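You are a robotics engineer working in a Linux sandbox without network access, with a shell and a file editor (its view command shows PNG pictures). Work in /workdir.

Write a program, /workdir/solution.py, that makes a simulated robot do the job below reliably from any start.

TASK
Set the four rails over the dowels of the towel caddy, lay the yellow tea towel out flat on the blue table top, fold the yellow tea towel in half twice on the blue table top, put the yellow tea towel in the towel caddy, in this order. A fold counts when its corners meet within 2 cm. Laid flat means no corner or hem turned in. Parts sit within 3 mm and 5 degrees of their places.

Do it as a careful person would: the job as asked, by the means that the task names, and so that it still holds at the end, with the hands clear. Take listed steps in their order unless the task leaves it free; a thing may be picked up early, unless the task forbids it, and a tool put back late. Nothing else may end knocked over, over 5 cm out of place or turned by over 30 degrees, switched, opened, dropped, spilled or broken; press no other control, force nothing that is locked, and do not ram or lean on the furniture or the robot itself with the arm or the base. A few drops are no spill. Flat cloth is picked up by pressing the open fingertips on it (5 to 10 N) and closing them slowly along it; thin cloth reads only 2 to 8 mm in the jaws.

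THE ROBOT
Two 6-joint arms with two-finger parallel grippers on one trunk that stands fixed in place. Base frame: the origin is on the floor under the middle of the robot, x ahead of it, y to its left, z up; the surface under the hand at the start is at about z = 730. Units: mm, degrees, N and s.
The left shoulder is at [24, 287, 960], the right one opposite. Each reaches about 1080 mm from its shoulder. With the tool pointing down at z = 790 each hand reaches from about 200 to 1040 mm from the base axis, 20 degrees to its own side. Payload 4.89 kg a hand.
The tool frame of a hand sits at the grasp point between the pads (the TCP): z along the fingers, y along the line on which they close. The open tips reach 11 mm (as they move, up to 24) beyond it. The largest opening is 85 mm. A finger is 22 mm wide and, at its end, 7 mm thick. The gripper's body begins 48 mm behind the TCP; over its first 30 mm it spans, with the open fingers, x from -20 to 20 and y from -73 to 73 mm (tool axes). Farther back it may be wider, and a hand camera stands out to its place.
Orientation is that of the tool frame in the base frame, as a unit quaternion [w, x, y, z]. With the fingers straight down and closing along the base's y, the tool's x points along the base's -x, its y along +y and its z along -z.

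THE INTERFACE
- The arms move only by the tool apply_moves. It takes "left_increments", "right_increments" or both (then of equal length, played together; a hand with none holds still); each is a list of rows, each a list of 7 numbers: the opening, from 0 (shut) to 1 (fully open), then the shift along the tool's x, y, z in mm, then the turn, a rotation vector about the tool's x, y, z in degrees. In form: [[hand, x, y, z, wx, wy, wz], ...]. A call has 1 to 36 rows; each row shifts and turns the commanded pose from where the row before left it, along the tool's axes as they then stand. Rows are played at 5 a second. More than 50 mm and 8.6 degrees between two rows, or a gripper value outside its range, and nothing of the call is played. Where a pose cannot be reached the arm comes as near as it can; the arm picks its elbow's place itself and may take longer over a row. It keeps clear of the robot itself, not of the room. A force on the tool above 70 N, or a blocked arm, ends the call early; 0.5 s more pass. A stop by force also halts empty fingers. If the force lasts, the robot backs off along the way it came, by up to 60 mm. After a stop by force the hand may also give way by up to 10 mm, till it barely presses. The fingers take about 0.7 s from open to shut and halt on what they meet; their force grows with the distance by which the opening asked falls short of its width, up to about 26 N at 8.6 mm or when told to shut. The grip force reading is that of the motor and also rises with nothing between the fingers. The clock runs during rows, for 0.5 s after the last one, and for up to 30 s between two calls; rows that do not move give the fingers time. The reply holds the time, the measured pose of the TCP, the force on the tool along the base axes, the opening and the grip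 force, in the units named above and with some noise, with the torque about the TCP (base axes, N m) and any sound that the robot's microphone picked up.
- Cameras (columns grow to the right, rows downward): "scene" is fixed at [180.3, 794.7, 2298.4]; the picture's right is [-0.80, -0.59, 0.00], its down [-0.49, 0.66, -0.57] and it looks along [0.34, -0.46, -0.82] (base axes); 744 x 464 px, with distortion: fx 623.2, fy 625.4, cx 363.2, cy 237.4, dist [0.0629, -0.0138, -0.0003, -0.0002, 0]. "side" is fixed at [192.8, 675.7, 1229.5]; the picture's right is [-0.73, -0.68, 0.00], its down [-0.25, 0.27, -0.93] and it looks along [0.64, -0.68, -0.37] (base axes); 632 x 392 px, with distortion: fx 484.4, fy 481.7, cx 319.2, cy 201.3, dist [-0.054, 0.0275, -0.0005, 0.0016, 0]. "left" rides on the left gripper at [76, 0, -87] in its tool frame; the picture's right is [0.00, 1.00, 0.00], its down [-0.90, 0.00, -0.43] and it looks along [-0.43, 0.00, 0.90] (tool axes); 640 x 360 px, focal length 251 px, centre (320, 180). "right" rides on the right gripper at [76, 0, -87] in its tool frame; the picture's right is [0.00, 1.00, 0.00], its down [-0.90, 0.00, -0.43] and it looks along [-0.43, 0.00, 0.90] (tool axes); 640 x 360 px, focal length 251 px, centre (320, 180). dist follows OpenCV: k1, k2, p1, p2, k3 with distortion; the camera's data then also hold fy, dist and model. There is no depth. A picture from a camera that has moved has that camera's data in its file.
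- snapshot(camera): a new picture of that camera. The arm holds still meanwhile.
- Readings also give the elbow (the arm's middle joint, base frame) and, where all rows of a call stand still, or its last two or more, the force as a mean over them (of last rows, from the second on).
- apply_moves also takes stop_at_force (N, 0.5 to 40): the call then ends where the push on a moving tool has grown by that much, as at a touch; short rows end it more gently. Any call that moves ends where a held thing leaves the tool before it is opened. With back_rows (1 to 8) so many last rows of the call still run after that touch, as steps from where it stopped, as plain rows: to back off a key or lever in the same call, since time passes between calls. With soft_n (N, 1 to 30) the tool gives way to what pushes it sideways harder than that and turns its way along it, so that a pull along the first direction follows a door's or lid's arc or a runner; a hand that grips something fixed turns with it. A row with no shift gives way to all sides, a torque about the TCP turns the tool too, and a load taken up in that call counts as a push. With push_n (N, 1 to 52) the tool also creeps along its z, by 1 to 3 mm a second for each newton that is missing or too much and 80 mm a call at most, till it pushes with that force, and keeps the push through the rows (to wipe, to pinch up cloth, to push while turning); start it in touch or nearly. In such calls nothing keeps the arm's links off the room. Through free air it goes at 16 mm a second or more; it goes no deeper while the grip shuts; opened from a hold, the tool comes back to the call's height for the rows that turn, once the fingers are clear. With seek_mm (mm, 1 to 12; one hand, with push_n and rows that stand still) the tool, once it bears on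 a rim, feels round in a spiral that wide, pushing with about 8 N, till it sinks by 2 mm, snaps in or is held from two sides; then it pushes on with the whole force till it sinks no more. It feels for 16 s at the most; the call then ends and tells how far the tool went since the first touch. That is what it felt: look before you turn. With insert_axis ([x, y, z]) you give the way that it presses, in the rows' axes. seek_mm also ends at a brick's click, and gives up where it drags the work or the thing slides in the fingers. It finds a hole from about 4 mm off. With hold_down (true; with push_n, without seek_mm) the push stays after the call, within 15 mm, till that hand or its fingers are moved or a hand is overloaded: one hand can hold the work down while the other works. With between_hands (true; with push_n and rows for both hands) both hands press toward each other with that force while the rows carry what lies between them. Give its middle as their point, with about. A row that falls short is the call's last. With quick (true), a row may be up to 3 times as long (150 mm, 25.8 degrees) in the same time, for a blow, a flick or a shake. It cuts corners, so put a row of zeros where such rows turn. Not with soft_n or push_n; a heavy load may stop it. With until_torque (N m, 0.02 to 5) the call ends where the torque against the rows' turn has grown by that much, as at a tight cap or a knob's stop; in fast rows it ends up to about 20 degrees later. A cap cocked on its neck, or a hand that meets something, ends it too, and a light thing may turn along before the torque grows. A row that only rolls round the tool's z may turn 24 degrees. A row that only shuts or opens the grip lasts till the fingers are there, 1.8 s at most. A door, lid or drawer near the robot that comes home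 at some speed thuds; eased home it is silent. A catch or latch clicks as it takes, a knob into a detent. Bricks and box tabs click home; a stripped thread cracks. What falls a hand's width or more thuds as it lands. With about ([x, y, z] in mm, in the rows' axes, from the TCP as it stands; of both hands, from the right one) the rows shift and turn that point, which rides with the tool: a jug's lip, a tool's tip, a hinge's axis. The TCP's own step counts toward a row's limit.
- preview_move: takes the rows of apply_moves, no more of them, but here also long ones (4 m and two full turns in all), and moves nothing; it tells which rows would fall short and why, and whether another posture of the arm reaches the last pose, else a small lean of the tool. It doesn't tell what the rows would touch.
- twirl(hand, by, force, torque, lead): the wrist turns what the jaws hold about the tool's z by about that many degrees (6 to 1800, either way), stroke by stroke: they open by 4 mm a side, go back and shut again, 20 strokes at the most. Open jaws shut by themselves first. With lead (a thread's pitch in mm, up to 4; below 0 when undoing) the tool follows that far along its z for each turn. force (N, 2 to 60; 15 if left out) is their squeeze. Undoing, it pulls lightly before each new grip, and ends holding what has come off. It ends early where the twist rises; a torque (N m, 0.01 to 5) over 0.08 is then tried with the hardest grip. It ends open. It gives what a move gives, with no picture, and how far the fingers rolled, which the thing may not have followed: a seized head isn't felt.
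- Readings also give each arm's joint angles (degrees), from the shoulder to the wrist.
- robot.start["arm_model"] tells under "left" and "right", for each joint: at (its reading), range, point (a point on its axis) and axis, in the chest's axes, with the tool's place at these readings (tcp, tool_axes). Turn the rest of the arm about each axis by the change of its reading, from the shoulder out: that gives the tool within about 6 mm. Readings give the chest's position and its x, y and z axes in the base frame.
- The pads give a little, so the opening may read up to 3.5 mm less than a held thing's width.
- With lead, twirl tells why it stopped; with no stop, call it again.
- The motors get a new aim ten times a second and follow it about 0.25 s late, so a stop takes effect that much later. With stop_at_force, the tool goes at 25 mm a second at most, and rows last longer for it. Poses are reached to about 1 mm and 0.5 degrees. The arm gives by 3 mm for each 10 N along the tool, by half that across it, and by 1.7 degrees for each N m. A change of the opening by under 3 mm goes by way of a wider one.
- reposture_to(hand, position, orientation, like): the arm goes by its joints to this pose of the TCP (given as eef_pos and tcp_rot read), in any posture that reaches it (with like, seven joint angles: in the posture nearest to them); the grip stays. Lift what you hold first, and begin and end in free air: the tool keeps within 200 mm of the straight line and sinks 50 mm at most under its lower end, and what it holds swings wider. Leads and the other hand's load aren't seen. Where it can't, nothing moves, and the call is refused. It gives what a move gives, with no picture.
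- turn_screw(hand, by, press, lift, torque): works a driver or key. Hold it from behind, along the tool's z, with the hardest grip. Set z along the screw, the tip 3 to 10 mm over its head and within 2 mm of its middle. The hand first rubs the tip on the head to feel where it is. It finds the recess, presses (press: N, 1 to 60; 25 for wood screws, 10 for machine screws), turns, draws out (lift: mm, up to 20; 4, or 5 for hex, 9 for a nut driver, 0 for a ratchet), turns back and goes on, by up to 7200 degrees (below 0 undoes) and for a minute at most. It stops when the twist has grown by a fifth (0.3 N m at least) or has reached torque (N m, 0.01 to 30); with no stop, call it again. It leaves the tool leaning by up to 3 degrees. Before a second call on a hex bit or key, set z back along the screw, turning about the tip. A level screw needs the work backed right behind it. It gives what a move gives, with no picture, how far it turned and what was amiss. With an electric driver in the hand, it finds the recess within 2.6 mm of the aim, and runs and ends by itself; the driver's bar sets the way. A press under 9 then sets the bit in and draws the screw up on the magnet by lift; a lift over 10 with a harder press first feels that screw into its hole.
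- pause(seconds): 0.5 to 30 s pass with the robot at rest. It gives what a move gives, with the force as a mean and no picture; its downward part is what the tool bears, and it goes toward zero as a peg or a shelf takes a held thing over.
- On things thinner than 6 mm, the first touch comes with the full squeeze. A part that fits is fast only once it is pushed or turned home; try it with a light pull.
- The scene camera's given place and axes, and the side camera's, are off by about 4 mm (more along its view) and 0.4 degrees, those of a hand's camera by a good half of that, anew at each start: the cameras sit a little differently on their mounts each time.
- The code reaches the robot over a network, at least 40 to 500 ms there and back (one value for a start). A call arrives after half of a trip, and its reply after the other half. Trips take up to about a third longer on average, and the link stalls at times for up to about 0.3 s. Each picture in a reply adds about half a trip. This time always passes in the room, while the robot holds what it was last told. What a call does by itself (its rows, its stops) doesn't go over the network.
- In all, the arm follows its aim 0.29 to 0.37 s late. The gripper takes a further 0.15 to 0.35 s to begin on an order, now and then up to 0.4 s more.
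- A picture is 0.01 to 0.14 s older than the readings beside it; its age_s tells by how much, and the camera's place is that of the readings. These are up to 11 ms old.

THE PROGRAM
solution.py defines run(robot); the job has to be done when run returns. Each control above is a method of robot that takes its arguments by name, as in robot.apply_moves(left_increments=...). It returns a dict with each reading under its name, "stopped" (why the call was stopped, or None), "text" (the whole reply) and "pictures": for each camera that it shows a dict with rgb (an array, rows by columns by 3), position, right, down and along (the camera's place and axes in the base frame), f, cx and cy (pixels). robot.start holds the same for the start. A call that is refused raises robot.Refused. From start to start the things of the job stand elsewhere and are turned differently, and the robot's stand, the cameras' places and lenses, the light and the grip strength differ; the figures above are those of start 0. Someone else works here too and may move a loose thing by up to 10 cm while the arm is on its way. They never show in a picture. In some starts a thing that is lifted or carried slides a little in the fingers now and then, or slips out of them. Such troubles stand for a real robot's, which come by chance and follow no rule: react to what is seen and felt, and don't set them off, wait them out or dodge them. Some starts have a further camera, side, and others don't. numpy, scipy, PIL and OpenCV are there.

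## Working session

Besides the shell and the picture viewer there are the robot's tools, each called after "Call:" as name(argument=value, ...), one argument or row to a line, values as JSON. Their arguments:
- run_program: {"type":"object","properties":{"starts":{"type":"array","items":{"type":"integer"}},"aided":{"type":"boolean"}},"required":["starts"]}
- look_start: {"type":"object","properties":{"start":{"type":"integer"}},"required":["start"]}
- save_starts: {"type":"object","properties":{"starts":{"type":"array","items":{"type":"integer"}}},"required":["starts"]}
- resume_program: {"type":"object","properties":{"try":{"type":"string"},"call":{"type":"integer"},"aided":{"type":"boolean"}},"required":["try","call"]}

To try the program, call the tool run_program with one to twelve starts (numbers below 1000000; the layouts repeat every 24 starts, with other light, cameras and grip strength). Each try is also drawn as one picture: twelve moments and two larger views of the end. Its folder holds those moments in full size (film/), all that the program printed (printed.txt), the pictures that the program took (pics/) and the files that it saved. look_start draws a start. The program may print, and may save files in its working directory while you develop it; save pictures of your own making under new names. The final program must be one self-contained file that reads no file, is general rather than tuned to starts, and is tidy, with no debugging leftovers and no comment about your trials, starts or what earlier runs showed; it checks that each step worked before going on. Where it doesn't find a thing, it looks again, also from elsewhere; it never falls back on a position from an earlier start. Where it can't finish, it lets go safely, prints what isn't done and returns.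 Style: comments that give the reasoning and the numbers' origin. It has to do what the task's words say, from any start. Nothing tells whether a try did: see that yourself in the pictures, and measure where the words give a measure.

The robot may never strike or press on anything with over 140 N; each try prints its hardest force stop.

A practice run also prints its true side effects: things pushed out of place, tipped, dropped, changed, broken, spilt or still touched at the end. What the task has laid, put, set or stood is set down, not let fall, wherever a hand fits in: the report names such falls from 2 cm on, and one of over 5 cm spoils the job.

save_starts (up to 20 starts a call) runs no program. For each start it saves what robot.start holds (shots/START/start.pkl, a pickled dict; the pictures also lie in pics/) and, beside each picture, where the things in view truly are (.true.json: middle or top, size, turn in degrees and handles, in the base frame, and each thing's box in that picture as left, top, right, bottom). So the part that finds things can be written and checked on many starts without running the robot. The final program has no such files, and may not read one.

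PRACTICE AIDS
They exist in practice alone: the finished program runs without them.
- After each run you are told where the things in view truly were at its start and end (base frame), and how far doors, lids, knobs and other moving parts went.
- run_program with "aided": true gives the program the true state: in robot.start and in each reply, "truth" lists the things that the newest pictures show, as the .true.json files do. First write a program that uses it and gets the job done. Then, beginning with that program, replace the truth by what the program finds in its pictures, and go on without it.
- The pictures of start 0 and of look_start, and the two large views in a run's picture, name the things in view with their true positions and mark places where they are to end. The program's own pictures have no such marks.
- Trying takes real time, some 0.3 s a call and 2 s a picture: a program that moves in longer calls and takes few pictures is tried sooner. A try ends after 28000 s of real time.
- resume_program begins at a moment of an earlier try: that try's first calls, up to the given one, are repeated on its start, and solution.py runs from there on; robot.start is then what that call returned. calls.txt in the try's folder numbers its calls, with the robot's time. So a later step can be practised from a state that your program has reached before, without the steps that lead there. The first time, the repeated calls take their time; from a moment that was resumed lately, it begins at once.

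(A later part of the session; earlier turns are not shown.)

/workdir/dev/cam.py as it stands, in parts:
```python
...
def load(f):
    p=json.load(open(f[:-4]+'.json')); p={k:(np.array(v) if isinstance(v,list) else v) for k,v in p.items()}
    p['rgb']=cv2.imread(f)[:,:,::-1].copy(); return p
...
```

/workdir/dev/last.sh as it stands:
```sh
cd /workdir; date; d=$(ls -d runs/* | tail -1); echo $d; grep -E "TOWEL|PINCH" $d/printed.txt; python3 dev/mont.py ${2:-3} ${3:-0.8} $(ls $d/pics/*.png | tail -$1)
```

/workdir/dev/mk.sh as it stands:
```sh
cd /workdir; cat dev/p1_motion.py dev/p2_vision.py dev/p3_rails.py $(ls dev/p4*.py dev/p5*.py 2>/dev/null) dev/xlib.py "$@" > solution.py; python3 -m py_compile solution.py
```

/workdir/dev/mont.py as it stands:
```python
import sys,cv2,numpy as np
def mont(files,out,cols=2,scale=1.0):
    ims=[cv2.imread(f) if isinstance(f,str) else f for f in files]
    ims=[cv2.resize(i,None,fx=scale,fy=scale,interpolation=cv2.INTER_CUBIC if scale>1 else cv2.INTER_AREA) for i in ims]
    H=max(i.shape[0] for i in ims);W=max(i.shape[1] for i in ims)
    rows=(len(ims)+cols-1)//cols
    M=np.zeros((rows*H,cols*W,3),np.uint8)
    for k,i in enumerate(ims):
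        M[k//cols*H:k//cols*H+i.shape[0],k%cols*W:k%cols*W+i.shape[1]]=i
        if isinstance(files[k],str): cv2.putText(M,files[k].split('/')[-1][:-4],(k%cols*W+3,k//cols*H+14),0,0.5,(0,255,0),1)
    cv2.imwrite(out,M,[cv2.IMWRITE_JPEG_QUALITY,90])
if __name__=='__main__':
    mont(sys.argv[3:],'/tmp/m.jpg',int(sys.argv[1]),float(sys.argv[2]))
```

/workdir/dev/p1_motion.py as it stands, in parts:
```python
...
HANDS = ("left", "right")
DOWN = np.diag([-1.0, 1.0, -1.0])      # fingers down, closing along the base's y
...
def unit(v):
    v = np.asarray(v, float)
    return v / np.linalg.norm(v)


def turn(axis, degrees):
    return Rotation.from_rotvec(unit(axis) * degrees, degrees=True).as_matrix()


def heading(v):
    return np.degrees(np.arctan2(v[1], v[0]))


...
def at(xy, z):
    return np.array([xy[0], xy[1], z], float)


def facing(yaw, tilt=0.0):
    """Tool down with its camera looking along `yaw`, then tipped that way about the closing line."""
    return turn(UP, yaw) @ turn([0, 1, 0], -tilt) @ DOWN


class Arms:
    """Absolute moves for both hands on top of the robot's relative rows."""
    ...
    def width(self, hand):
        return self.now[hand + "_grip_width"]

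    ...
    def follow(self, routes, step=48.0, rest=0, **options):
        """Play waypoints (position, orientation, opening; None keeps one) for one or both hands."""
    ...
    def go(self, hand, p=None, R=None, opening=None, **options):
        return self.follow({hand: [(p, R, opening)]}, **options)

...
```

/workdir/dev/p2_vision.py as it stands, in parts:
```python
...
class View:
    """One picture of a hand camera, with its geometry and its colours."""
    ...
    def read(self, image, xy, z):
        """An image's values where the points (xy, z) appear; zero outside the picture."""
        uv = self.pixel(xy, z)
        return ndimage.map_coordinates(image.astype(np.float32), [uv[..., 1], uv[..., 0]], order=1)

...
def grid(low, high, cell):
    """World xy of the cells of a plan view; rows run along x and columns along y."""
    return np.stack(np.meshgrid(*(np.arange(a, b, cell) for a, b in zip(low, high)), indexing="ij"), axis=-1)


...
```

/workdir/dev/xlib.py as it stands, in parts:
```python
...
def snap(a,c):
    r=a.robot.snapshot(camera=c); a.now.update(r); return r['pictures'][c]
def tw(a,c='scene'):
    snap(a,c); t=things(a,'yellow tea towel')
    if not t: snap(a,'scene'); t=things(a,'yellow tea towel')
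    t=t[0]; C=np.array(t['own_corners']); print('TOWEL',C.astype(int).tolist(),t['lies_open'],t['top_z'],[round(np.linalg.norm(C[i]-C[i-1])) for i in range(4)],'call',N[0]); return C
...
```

View /tmp/m1.jpg

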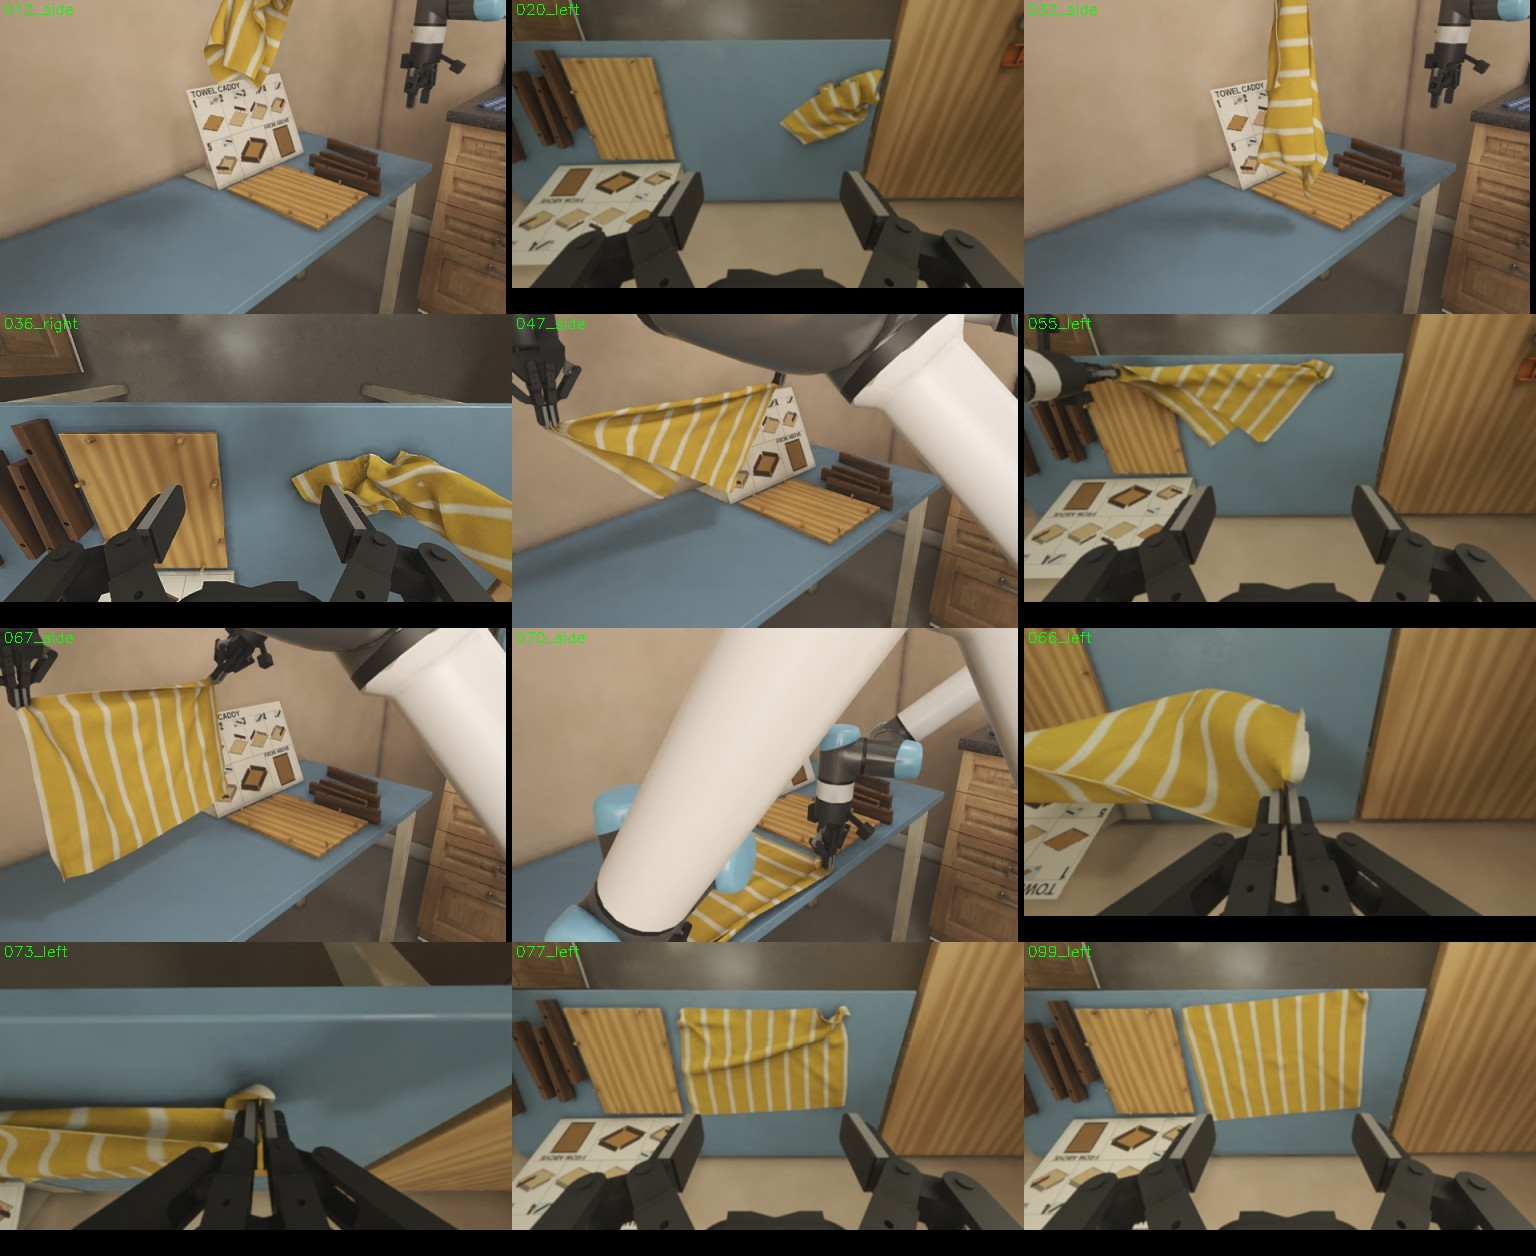

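View /tmp/m.jpg

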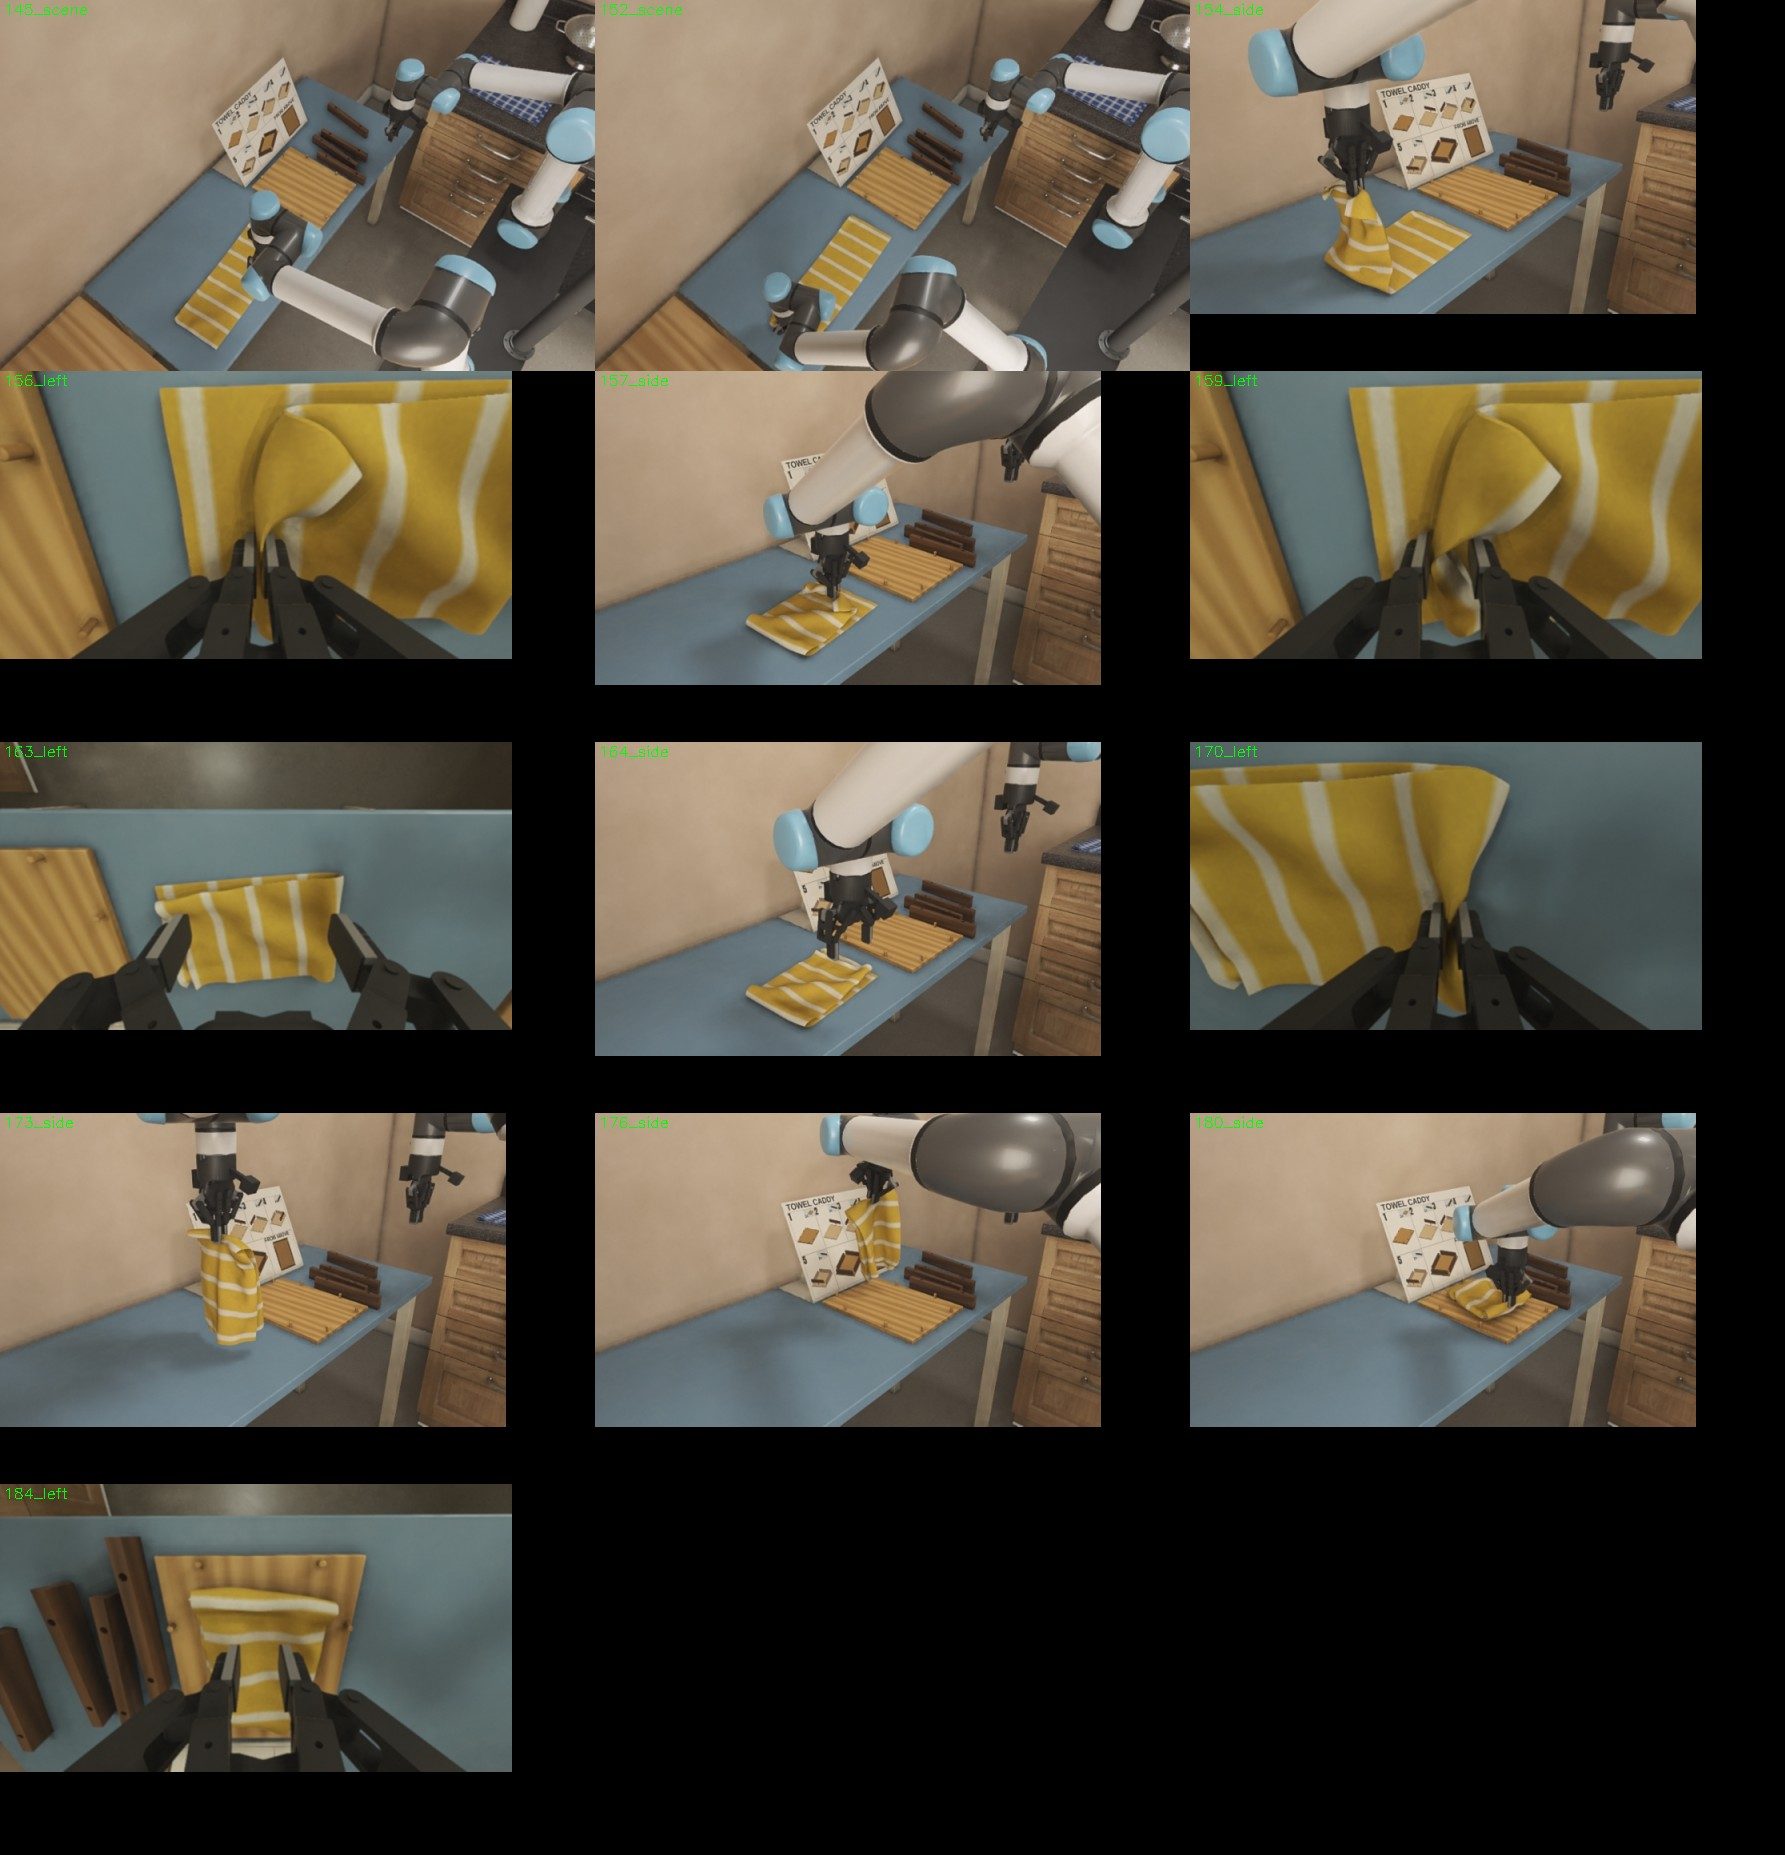

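```bash
cd /workdir; grep TOWEL runs/007_start0/printed.txt runs/008_start0/printed.txt | cut -c1-190; cat > dev/ex18.py <<'E'
def tipped(xy,z,R): return at(xy,z)-24*R[:,2]
def pinch1(a,h,P,R,w,force=7):
    a.follow({h:[(tipped(P,800,R),R,w),(tipped(P,744,R),)]})
    a.go(h,tipped(P,712,R),step=6,stop_at_force=4)
    a.follow({h:[(None,None,w)]+[(None,None,w*(1-i/3)) for i in (1,2,3)]},push_n=force)
    print('PINCH',a.width(h))
def main(robot):
    a=Arms(robot); y0=-1; L='left'
    a.opening={h:25 for h in HANDS}
    a.follow({h:[(a.aim[h][0]+[-10,0,100],)] for h in HANDS})
    a.follow({'right':[([560,y0-330,1000],DOWN)],'left':[([620,y0+300,1000],DOWN,85)]})
    C=tw(a,'left')
    r=(C[0]+C[3])[:2]/2; l=(C[1]+C[2])[:2]/2
    v=unit(l-r); u=np.array([v[1],-v[0]]); R=facing(heading(u))
    bite,w,off,tilt=BITE,W,OFF,TILT
    P=r-u*off+v*(bite-w/2)
    pinch1(a,L,P,R,w)
    a.go(L,tipped(P,760,R),step=15); tw(a,L)
    roll=lambda t: turn(at(u,0),-t)@R
    a.follow({L:[(tipped(P-v*20,850,R),),(tipped(P-v*40,935,roll(tilt*.5)),roll(tilt*.5))]},step=25); C=tw(a,L); snap(a,'side')
    l=(C[1]+C[2])[:2]/2; Q=l-u*off-v*bite
    a.follow({L:[(tipped(Q-v*s,z,roll(tilt)),roll(tilt)) for s,z in ((120,875),(40,800))]},step=25); snap(a,'side')
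    a.follow({L:[(tipped(Q-v*s,z,roll(tilt)),) for s,z in ((0,770),(0,744))]},step=15); tw(a,L); snap(a,'side')
    a.go(L,opening=20); tw(a,L)
    a.follow({L:[(tipped(Q+v*60,748,roll(tilt)),),(tipped(Q+v*90,830,roll(tilt)),)]},step=15)
    a.go(L,at(Q-v*80+[30,0],900),DOWN,85,rest=1); tw(a,L); snap(a,'side')
BITE,W,OFF,TILT=46,55,85,50
E
sh dev/mk.sh dev/ex18.py
```

```text
runs/007_start0/printed.txt:TOWEL [[784, 19, 1121], [804, 421, 1123], [776, 461, 825], [841, -9, 825]] 0.18 1140.0 [303, 403, 302, 474] call 1
runs/007_start0/printed.txt:TOWEL [[650, 60, 742], [655, 479, 750], [916, 522, 731], [952, 31, 739]] 0.81 768.0 [303, 419, 265, 492] call 6
runs/007_start0/printed.txt:TOWEL [[640, 40, 731], [640, 477, 768], [916, 522, 731], [952, 31, 739]] 0.85 774.0 [312, 439, 282, 492] call 9
runs/007_start0/printed.txt:TOWEL [[628, 20, 733], [585, 489, 743], [928, 537, 731], [978, 46, 740]] 0.99 745.0 [351, 471, 347, 494] call 27
runs/008_start0/printed.txt:TOWEL [[628, 20, 733], [585, 489, 743], [928, 537, 731], [978, 46, 740]] 0.99 745.0 [351, 471, 347, 494] call 1
runs/008_start0/printed.txt:TOWEL [[631, 53, 732], [599, 509, 742], [942, 563, 731], [978, 70, 740]] 0.97 744.0 [348, 457, 347, 494] call 11
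runs/008_start0/printed.txt:TOWEL [[631, 53, 732], [599, 509, 742], [942, 563, 731], [978, 70, 740]] 0.97 744.0 [348, 457, 347, 494] call 13
runs/008_start0/printed.txt:TOWEL [[639, 62, 774], [609, 500, 784], [922, 561, 731], [955, 69, 740]] 0.93 784.0 [318, 439, 323, 493] call 22
runs/008_start0/printed.txt:TOWEL [[520, 49, 781], [489, 488, 791], [801, 546, 731], [833, 54, 740]] 0.92 791.0 [316, 440, 323, 493] call 25
runs/008_start0/printed.txt:TOWEL [[817, 66, 754], [789, 532, 763], [816, 550, 731], [852, 59, 740]] 0.5 763.0 [38, 467, 46, 492] call 28
runs/008_start0/printed.txt:TOWEL [[809, 73, 767], [801, 534, 757], [818, 548, 731], [852, 60, 740]] 0.51 767.0 [52, 461, 34, 489] call 32
```

Call:
resume_program(
  try="008_start0",
  call=108,
  aided=true,
)

```text
start 0: the program ran to its end; ended at 274 s after 22 calls; force stops 0; side effects: none; picture: runs/024_start0/film.png
truly, at the start (base frame, mm): caddy rail middle [716.0, -274.0, 750.0], turned -1.0 degrees; caddy rail middle [779.0, -322.0, 750.0], turned -6.0 degrees; caddy rail middle [769.0, -376.0, 750.0], turned -2.0 degrees; caddy rail middle [830.0, -499.0, 750.0], turned -11.0 degrees; yellow tea towel middle [858.0, 268.0, 754.0], its own corners [[905.0, 352.0, 733.0], [953.0, 243.0, 733.0], [889.0, 237.0, 793.0], [831.0, 342.0, 754.0]], 21% lying open; blue table top top [860.0, 10.0, 730.0], turned -90.0 degrees; towel caddy top [785.0, -125.0, 742.0], turned -90.0 degrees; towel caddy middle [785.0, -125.0, 743.0], turned -90.0 degrees
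truly, at the end (base frame, mm): caddy rail middle [716.0, -274.0, 750.0], turned -1.0 degrees; caddy rail middle [779.0, -322.0, 750.0], turned -6.0 degrees; caddy rail middle [769.0, -376.0, 750.0], turned -2.0 degrees; caddy rail middle [830.0, -499.0, 750.0], turned -11.0 degrees; yellow tea towel middle [747.0, 320.0, 734.0], its own corners [[820.0, 437.0, 744.0], [826.0, 443.0, 733.0], [825.0, 447.0, 731.0], [824.0, 430.0, 742.0]], 26% lying open; blue table top top [860.0, 10.0, 730.0], turned -90.0 degrees; towel caddy top [785.0, -125.0, 742.0], turned -90.0 degrees; towel caddy middle [785.0, -125.0, 743.0], turned -90.0 degrees
TOWEL [[856, 64, 735], [819, 543, 735], [818, 548, 731], [854, 59, 736]] 0.51 743.0 [5, 480, 6, 490] call 3
PINCH 7.1
TOWEL [[849, 52, 770], [820, 525, 735], [819, 530, 731], [842, 44, 756]] 0.48 777.0 [18, 475, 6, 487] call 8
TOWEL [[858, 36, 947], [829, 384, 736], [828, 389, 731], [850, 15, 938]] 0.38 950.0 [24, 408, 7, 428] call 10
TOWEL [[823, 358, 766], [830, 384, 735], [829, 389, 731], [819, 331, 770]] 0.26 770.0 [28, 41, 6, 71] call 15
TOWEL [[825, 376, 749], [831, 384, 733], [830, 388, 731], [823, 367, 752]] 0.26 762.0 [10, 19, 5, 31] call 18
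TOWEL [[820, 437, 744], [826, 443, 733], [825, 447, 731], [824, 430, 742]] 0.26 752.0 [8, 14, 5, 20] call 21
```

```bash
cd /workdir; sh dev/last.sh 9 3 0.75 | head -2
```

```text
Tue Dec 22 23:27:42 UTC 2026
runs/024_start0
```

View /tmp/m.jpg

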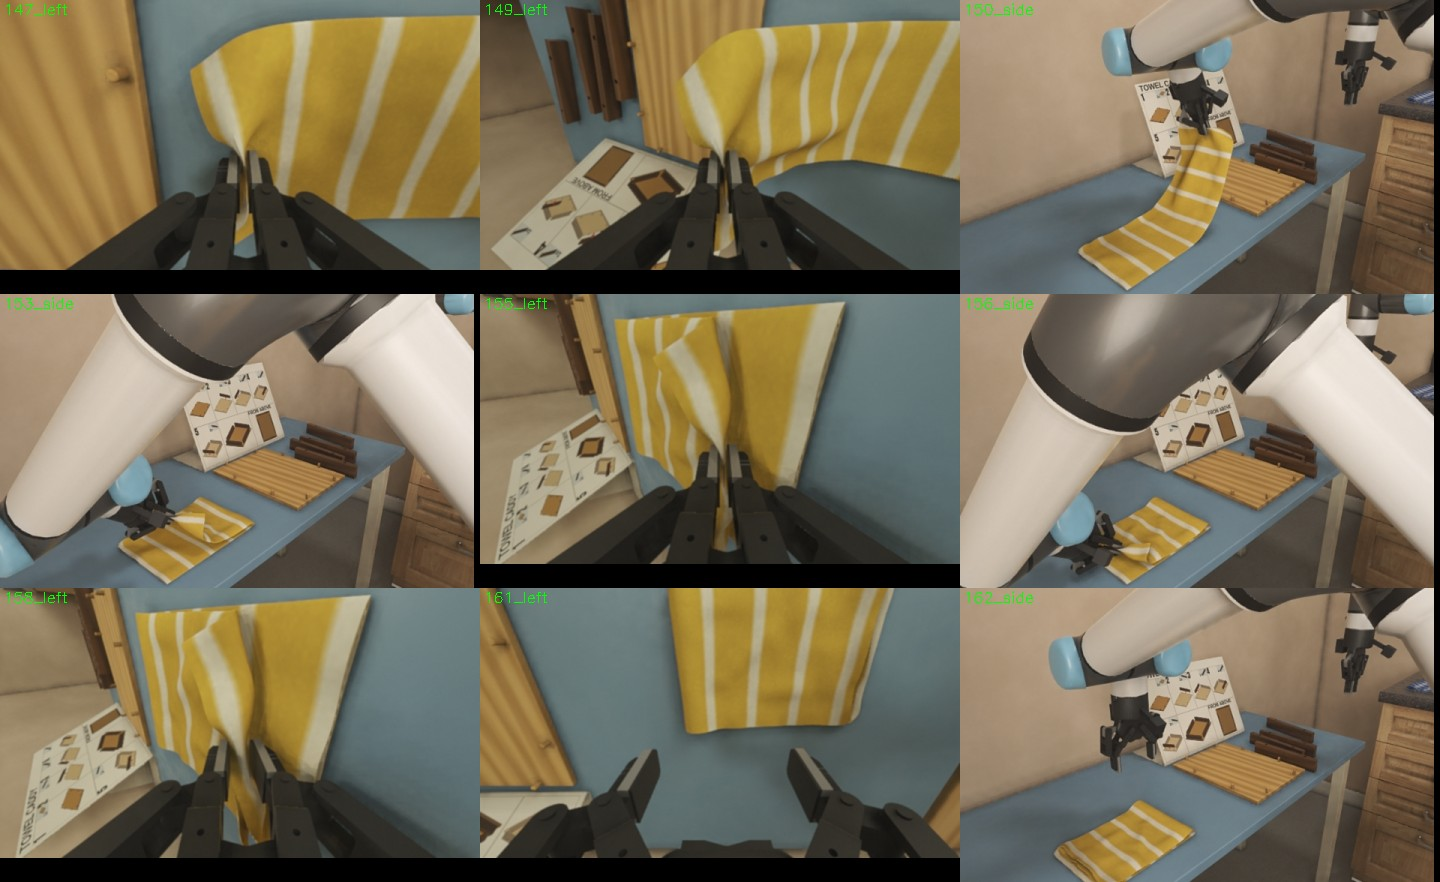

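```bash
cd /workdir; cat dev/cam.py; ls shots | tr '\n' ' '; cat > /tmp/t1.py <<'E'
import sys; sys.path.insert(0,'/workdir/dev')
exec(open('/workdir/dev/p1_motion.py').read()+open('/workdir/dev/p2_vision.py').read())
import json,glob
from cam import load
from mont import mont
ims=[]
for s in range(24):
    f='/workdir/shots/%d/pics/000_left.png'%s
    j=json.load(open(f[:-4]+'.json')); j['rgb']=cv2.imread(f)[...,::-1]
    v=View(j); T=json.load(open(f[:-4]+'.true.json'))
    T=T if isinstance(T,list) else T['things']
    t=[t for t in T if t['name']=='yellow tea towel']
    if not t: print(s,'none'); continue
    c=np.array(t[0].get('centre',t[0].get('middle')))
    P=grid(c[:2]-150,c[:2]+150,1.5)
    r,y,l=(v.read(a,P,740) for a in (v.redness,v.yellowness,v.light))
    img=np.stack([v.read(v.rgb[...,k],P,740) for k in (2,1,0)],-1).astype(np.uint8)
    w=np.clip((r+y)/0.6*255,0,255).astype(np.uint8)
    ims.append(np.hstack([img,cv2.applyColorMap(w,cv2.COLORMAP_JET)]))
mont(ims,'/tmp/m.jpg',4,1.0)
E
python3 /tmp/t1.py
```

```text
import json,cv2,numpy as np
def load(f):
    p=json.load(open(f[:-4]+'.json')); p={k:(np.array(v) if isinstance(v,list) else v) for k,v in p.items()}
    p['rgb']=cv2.imread(f)[:,:,::-1].copy(); return p
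def proj(p,X):
    d=np.asarray(X,float)-p['position']; z=d@p['along']
    x=d@p['right']/z;y=d@p['down']/z
    if 'dist' in p:
        k1,k2,p1,p2,k3=p['dist']; r=x*x+y*y; s=1+k1*r+k2*r*r+k3*r**3
        x,y=x*s+2*p1*x*y+p2*(r+2*x*x),y*s+p1*(r+2*y*y)+2*p2*x*y
    return np.stack([p['cx']+p['f']*x,p['cy']+p.get('fy',p['f'])*y],-1)
def ortho(p,x0,x1,y0,y1,z,res=1.0):
    xs=np.arange(x1,x0,-res);ys=np.arange(y1,y0,-res)
    X,Y=np.meshgrid(xs,ys,indexing='ij')
    uv=proj(p,np.stack([X,Y,np.full_like(X,z)],-1)).astype(np.float32)
    return cv2.remap(p['rgb'],uv[...,0],uv[...,1],cv2.INTER_CUBIC)
def back(p,u,v,z):
    d=p['along']+p['right']*(u-p['cx'])/p['f']+p['down']*(v-p['cy'])/p['f']
    return p['position']+d*(z-p['position'][2])/d[2]
0 1 10 11 12 13 14 15 16 17 18 19 2 20 21 22 23 3 4 5 6 7 8 9 
```

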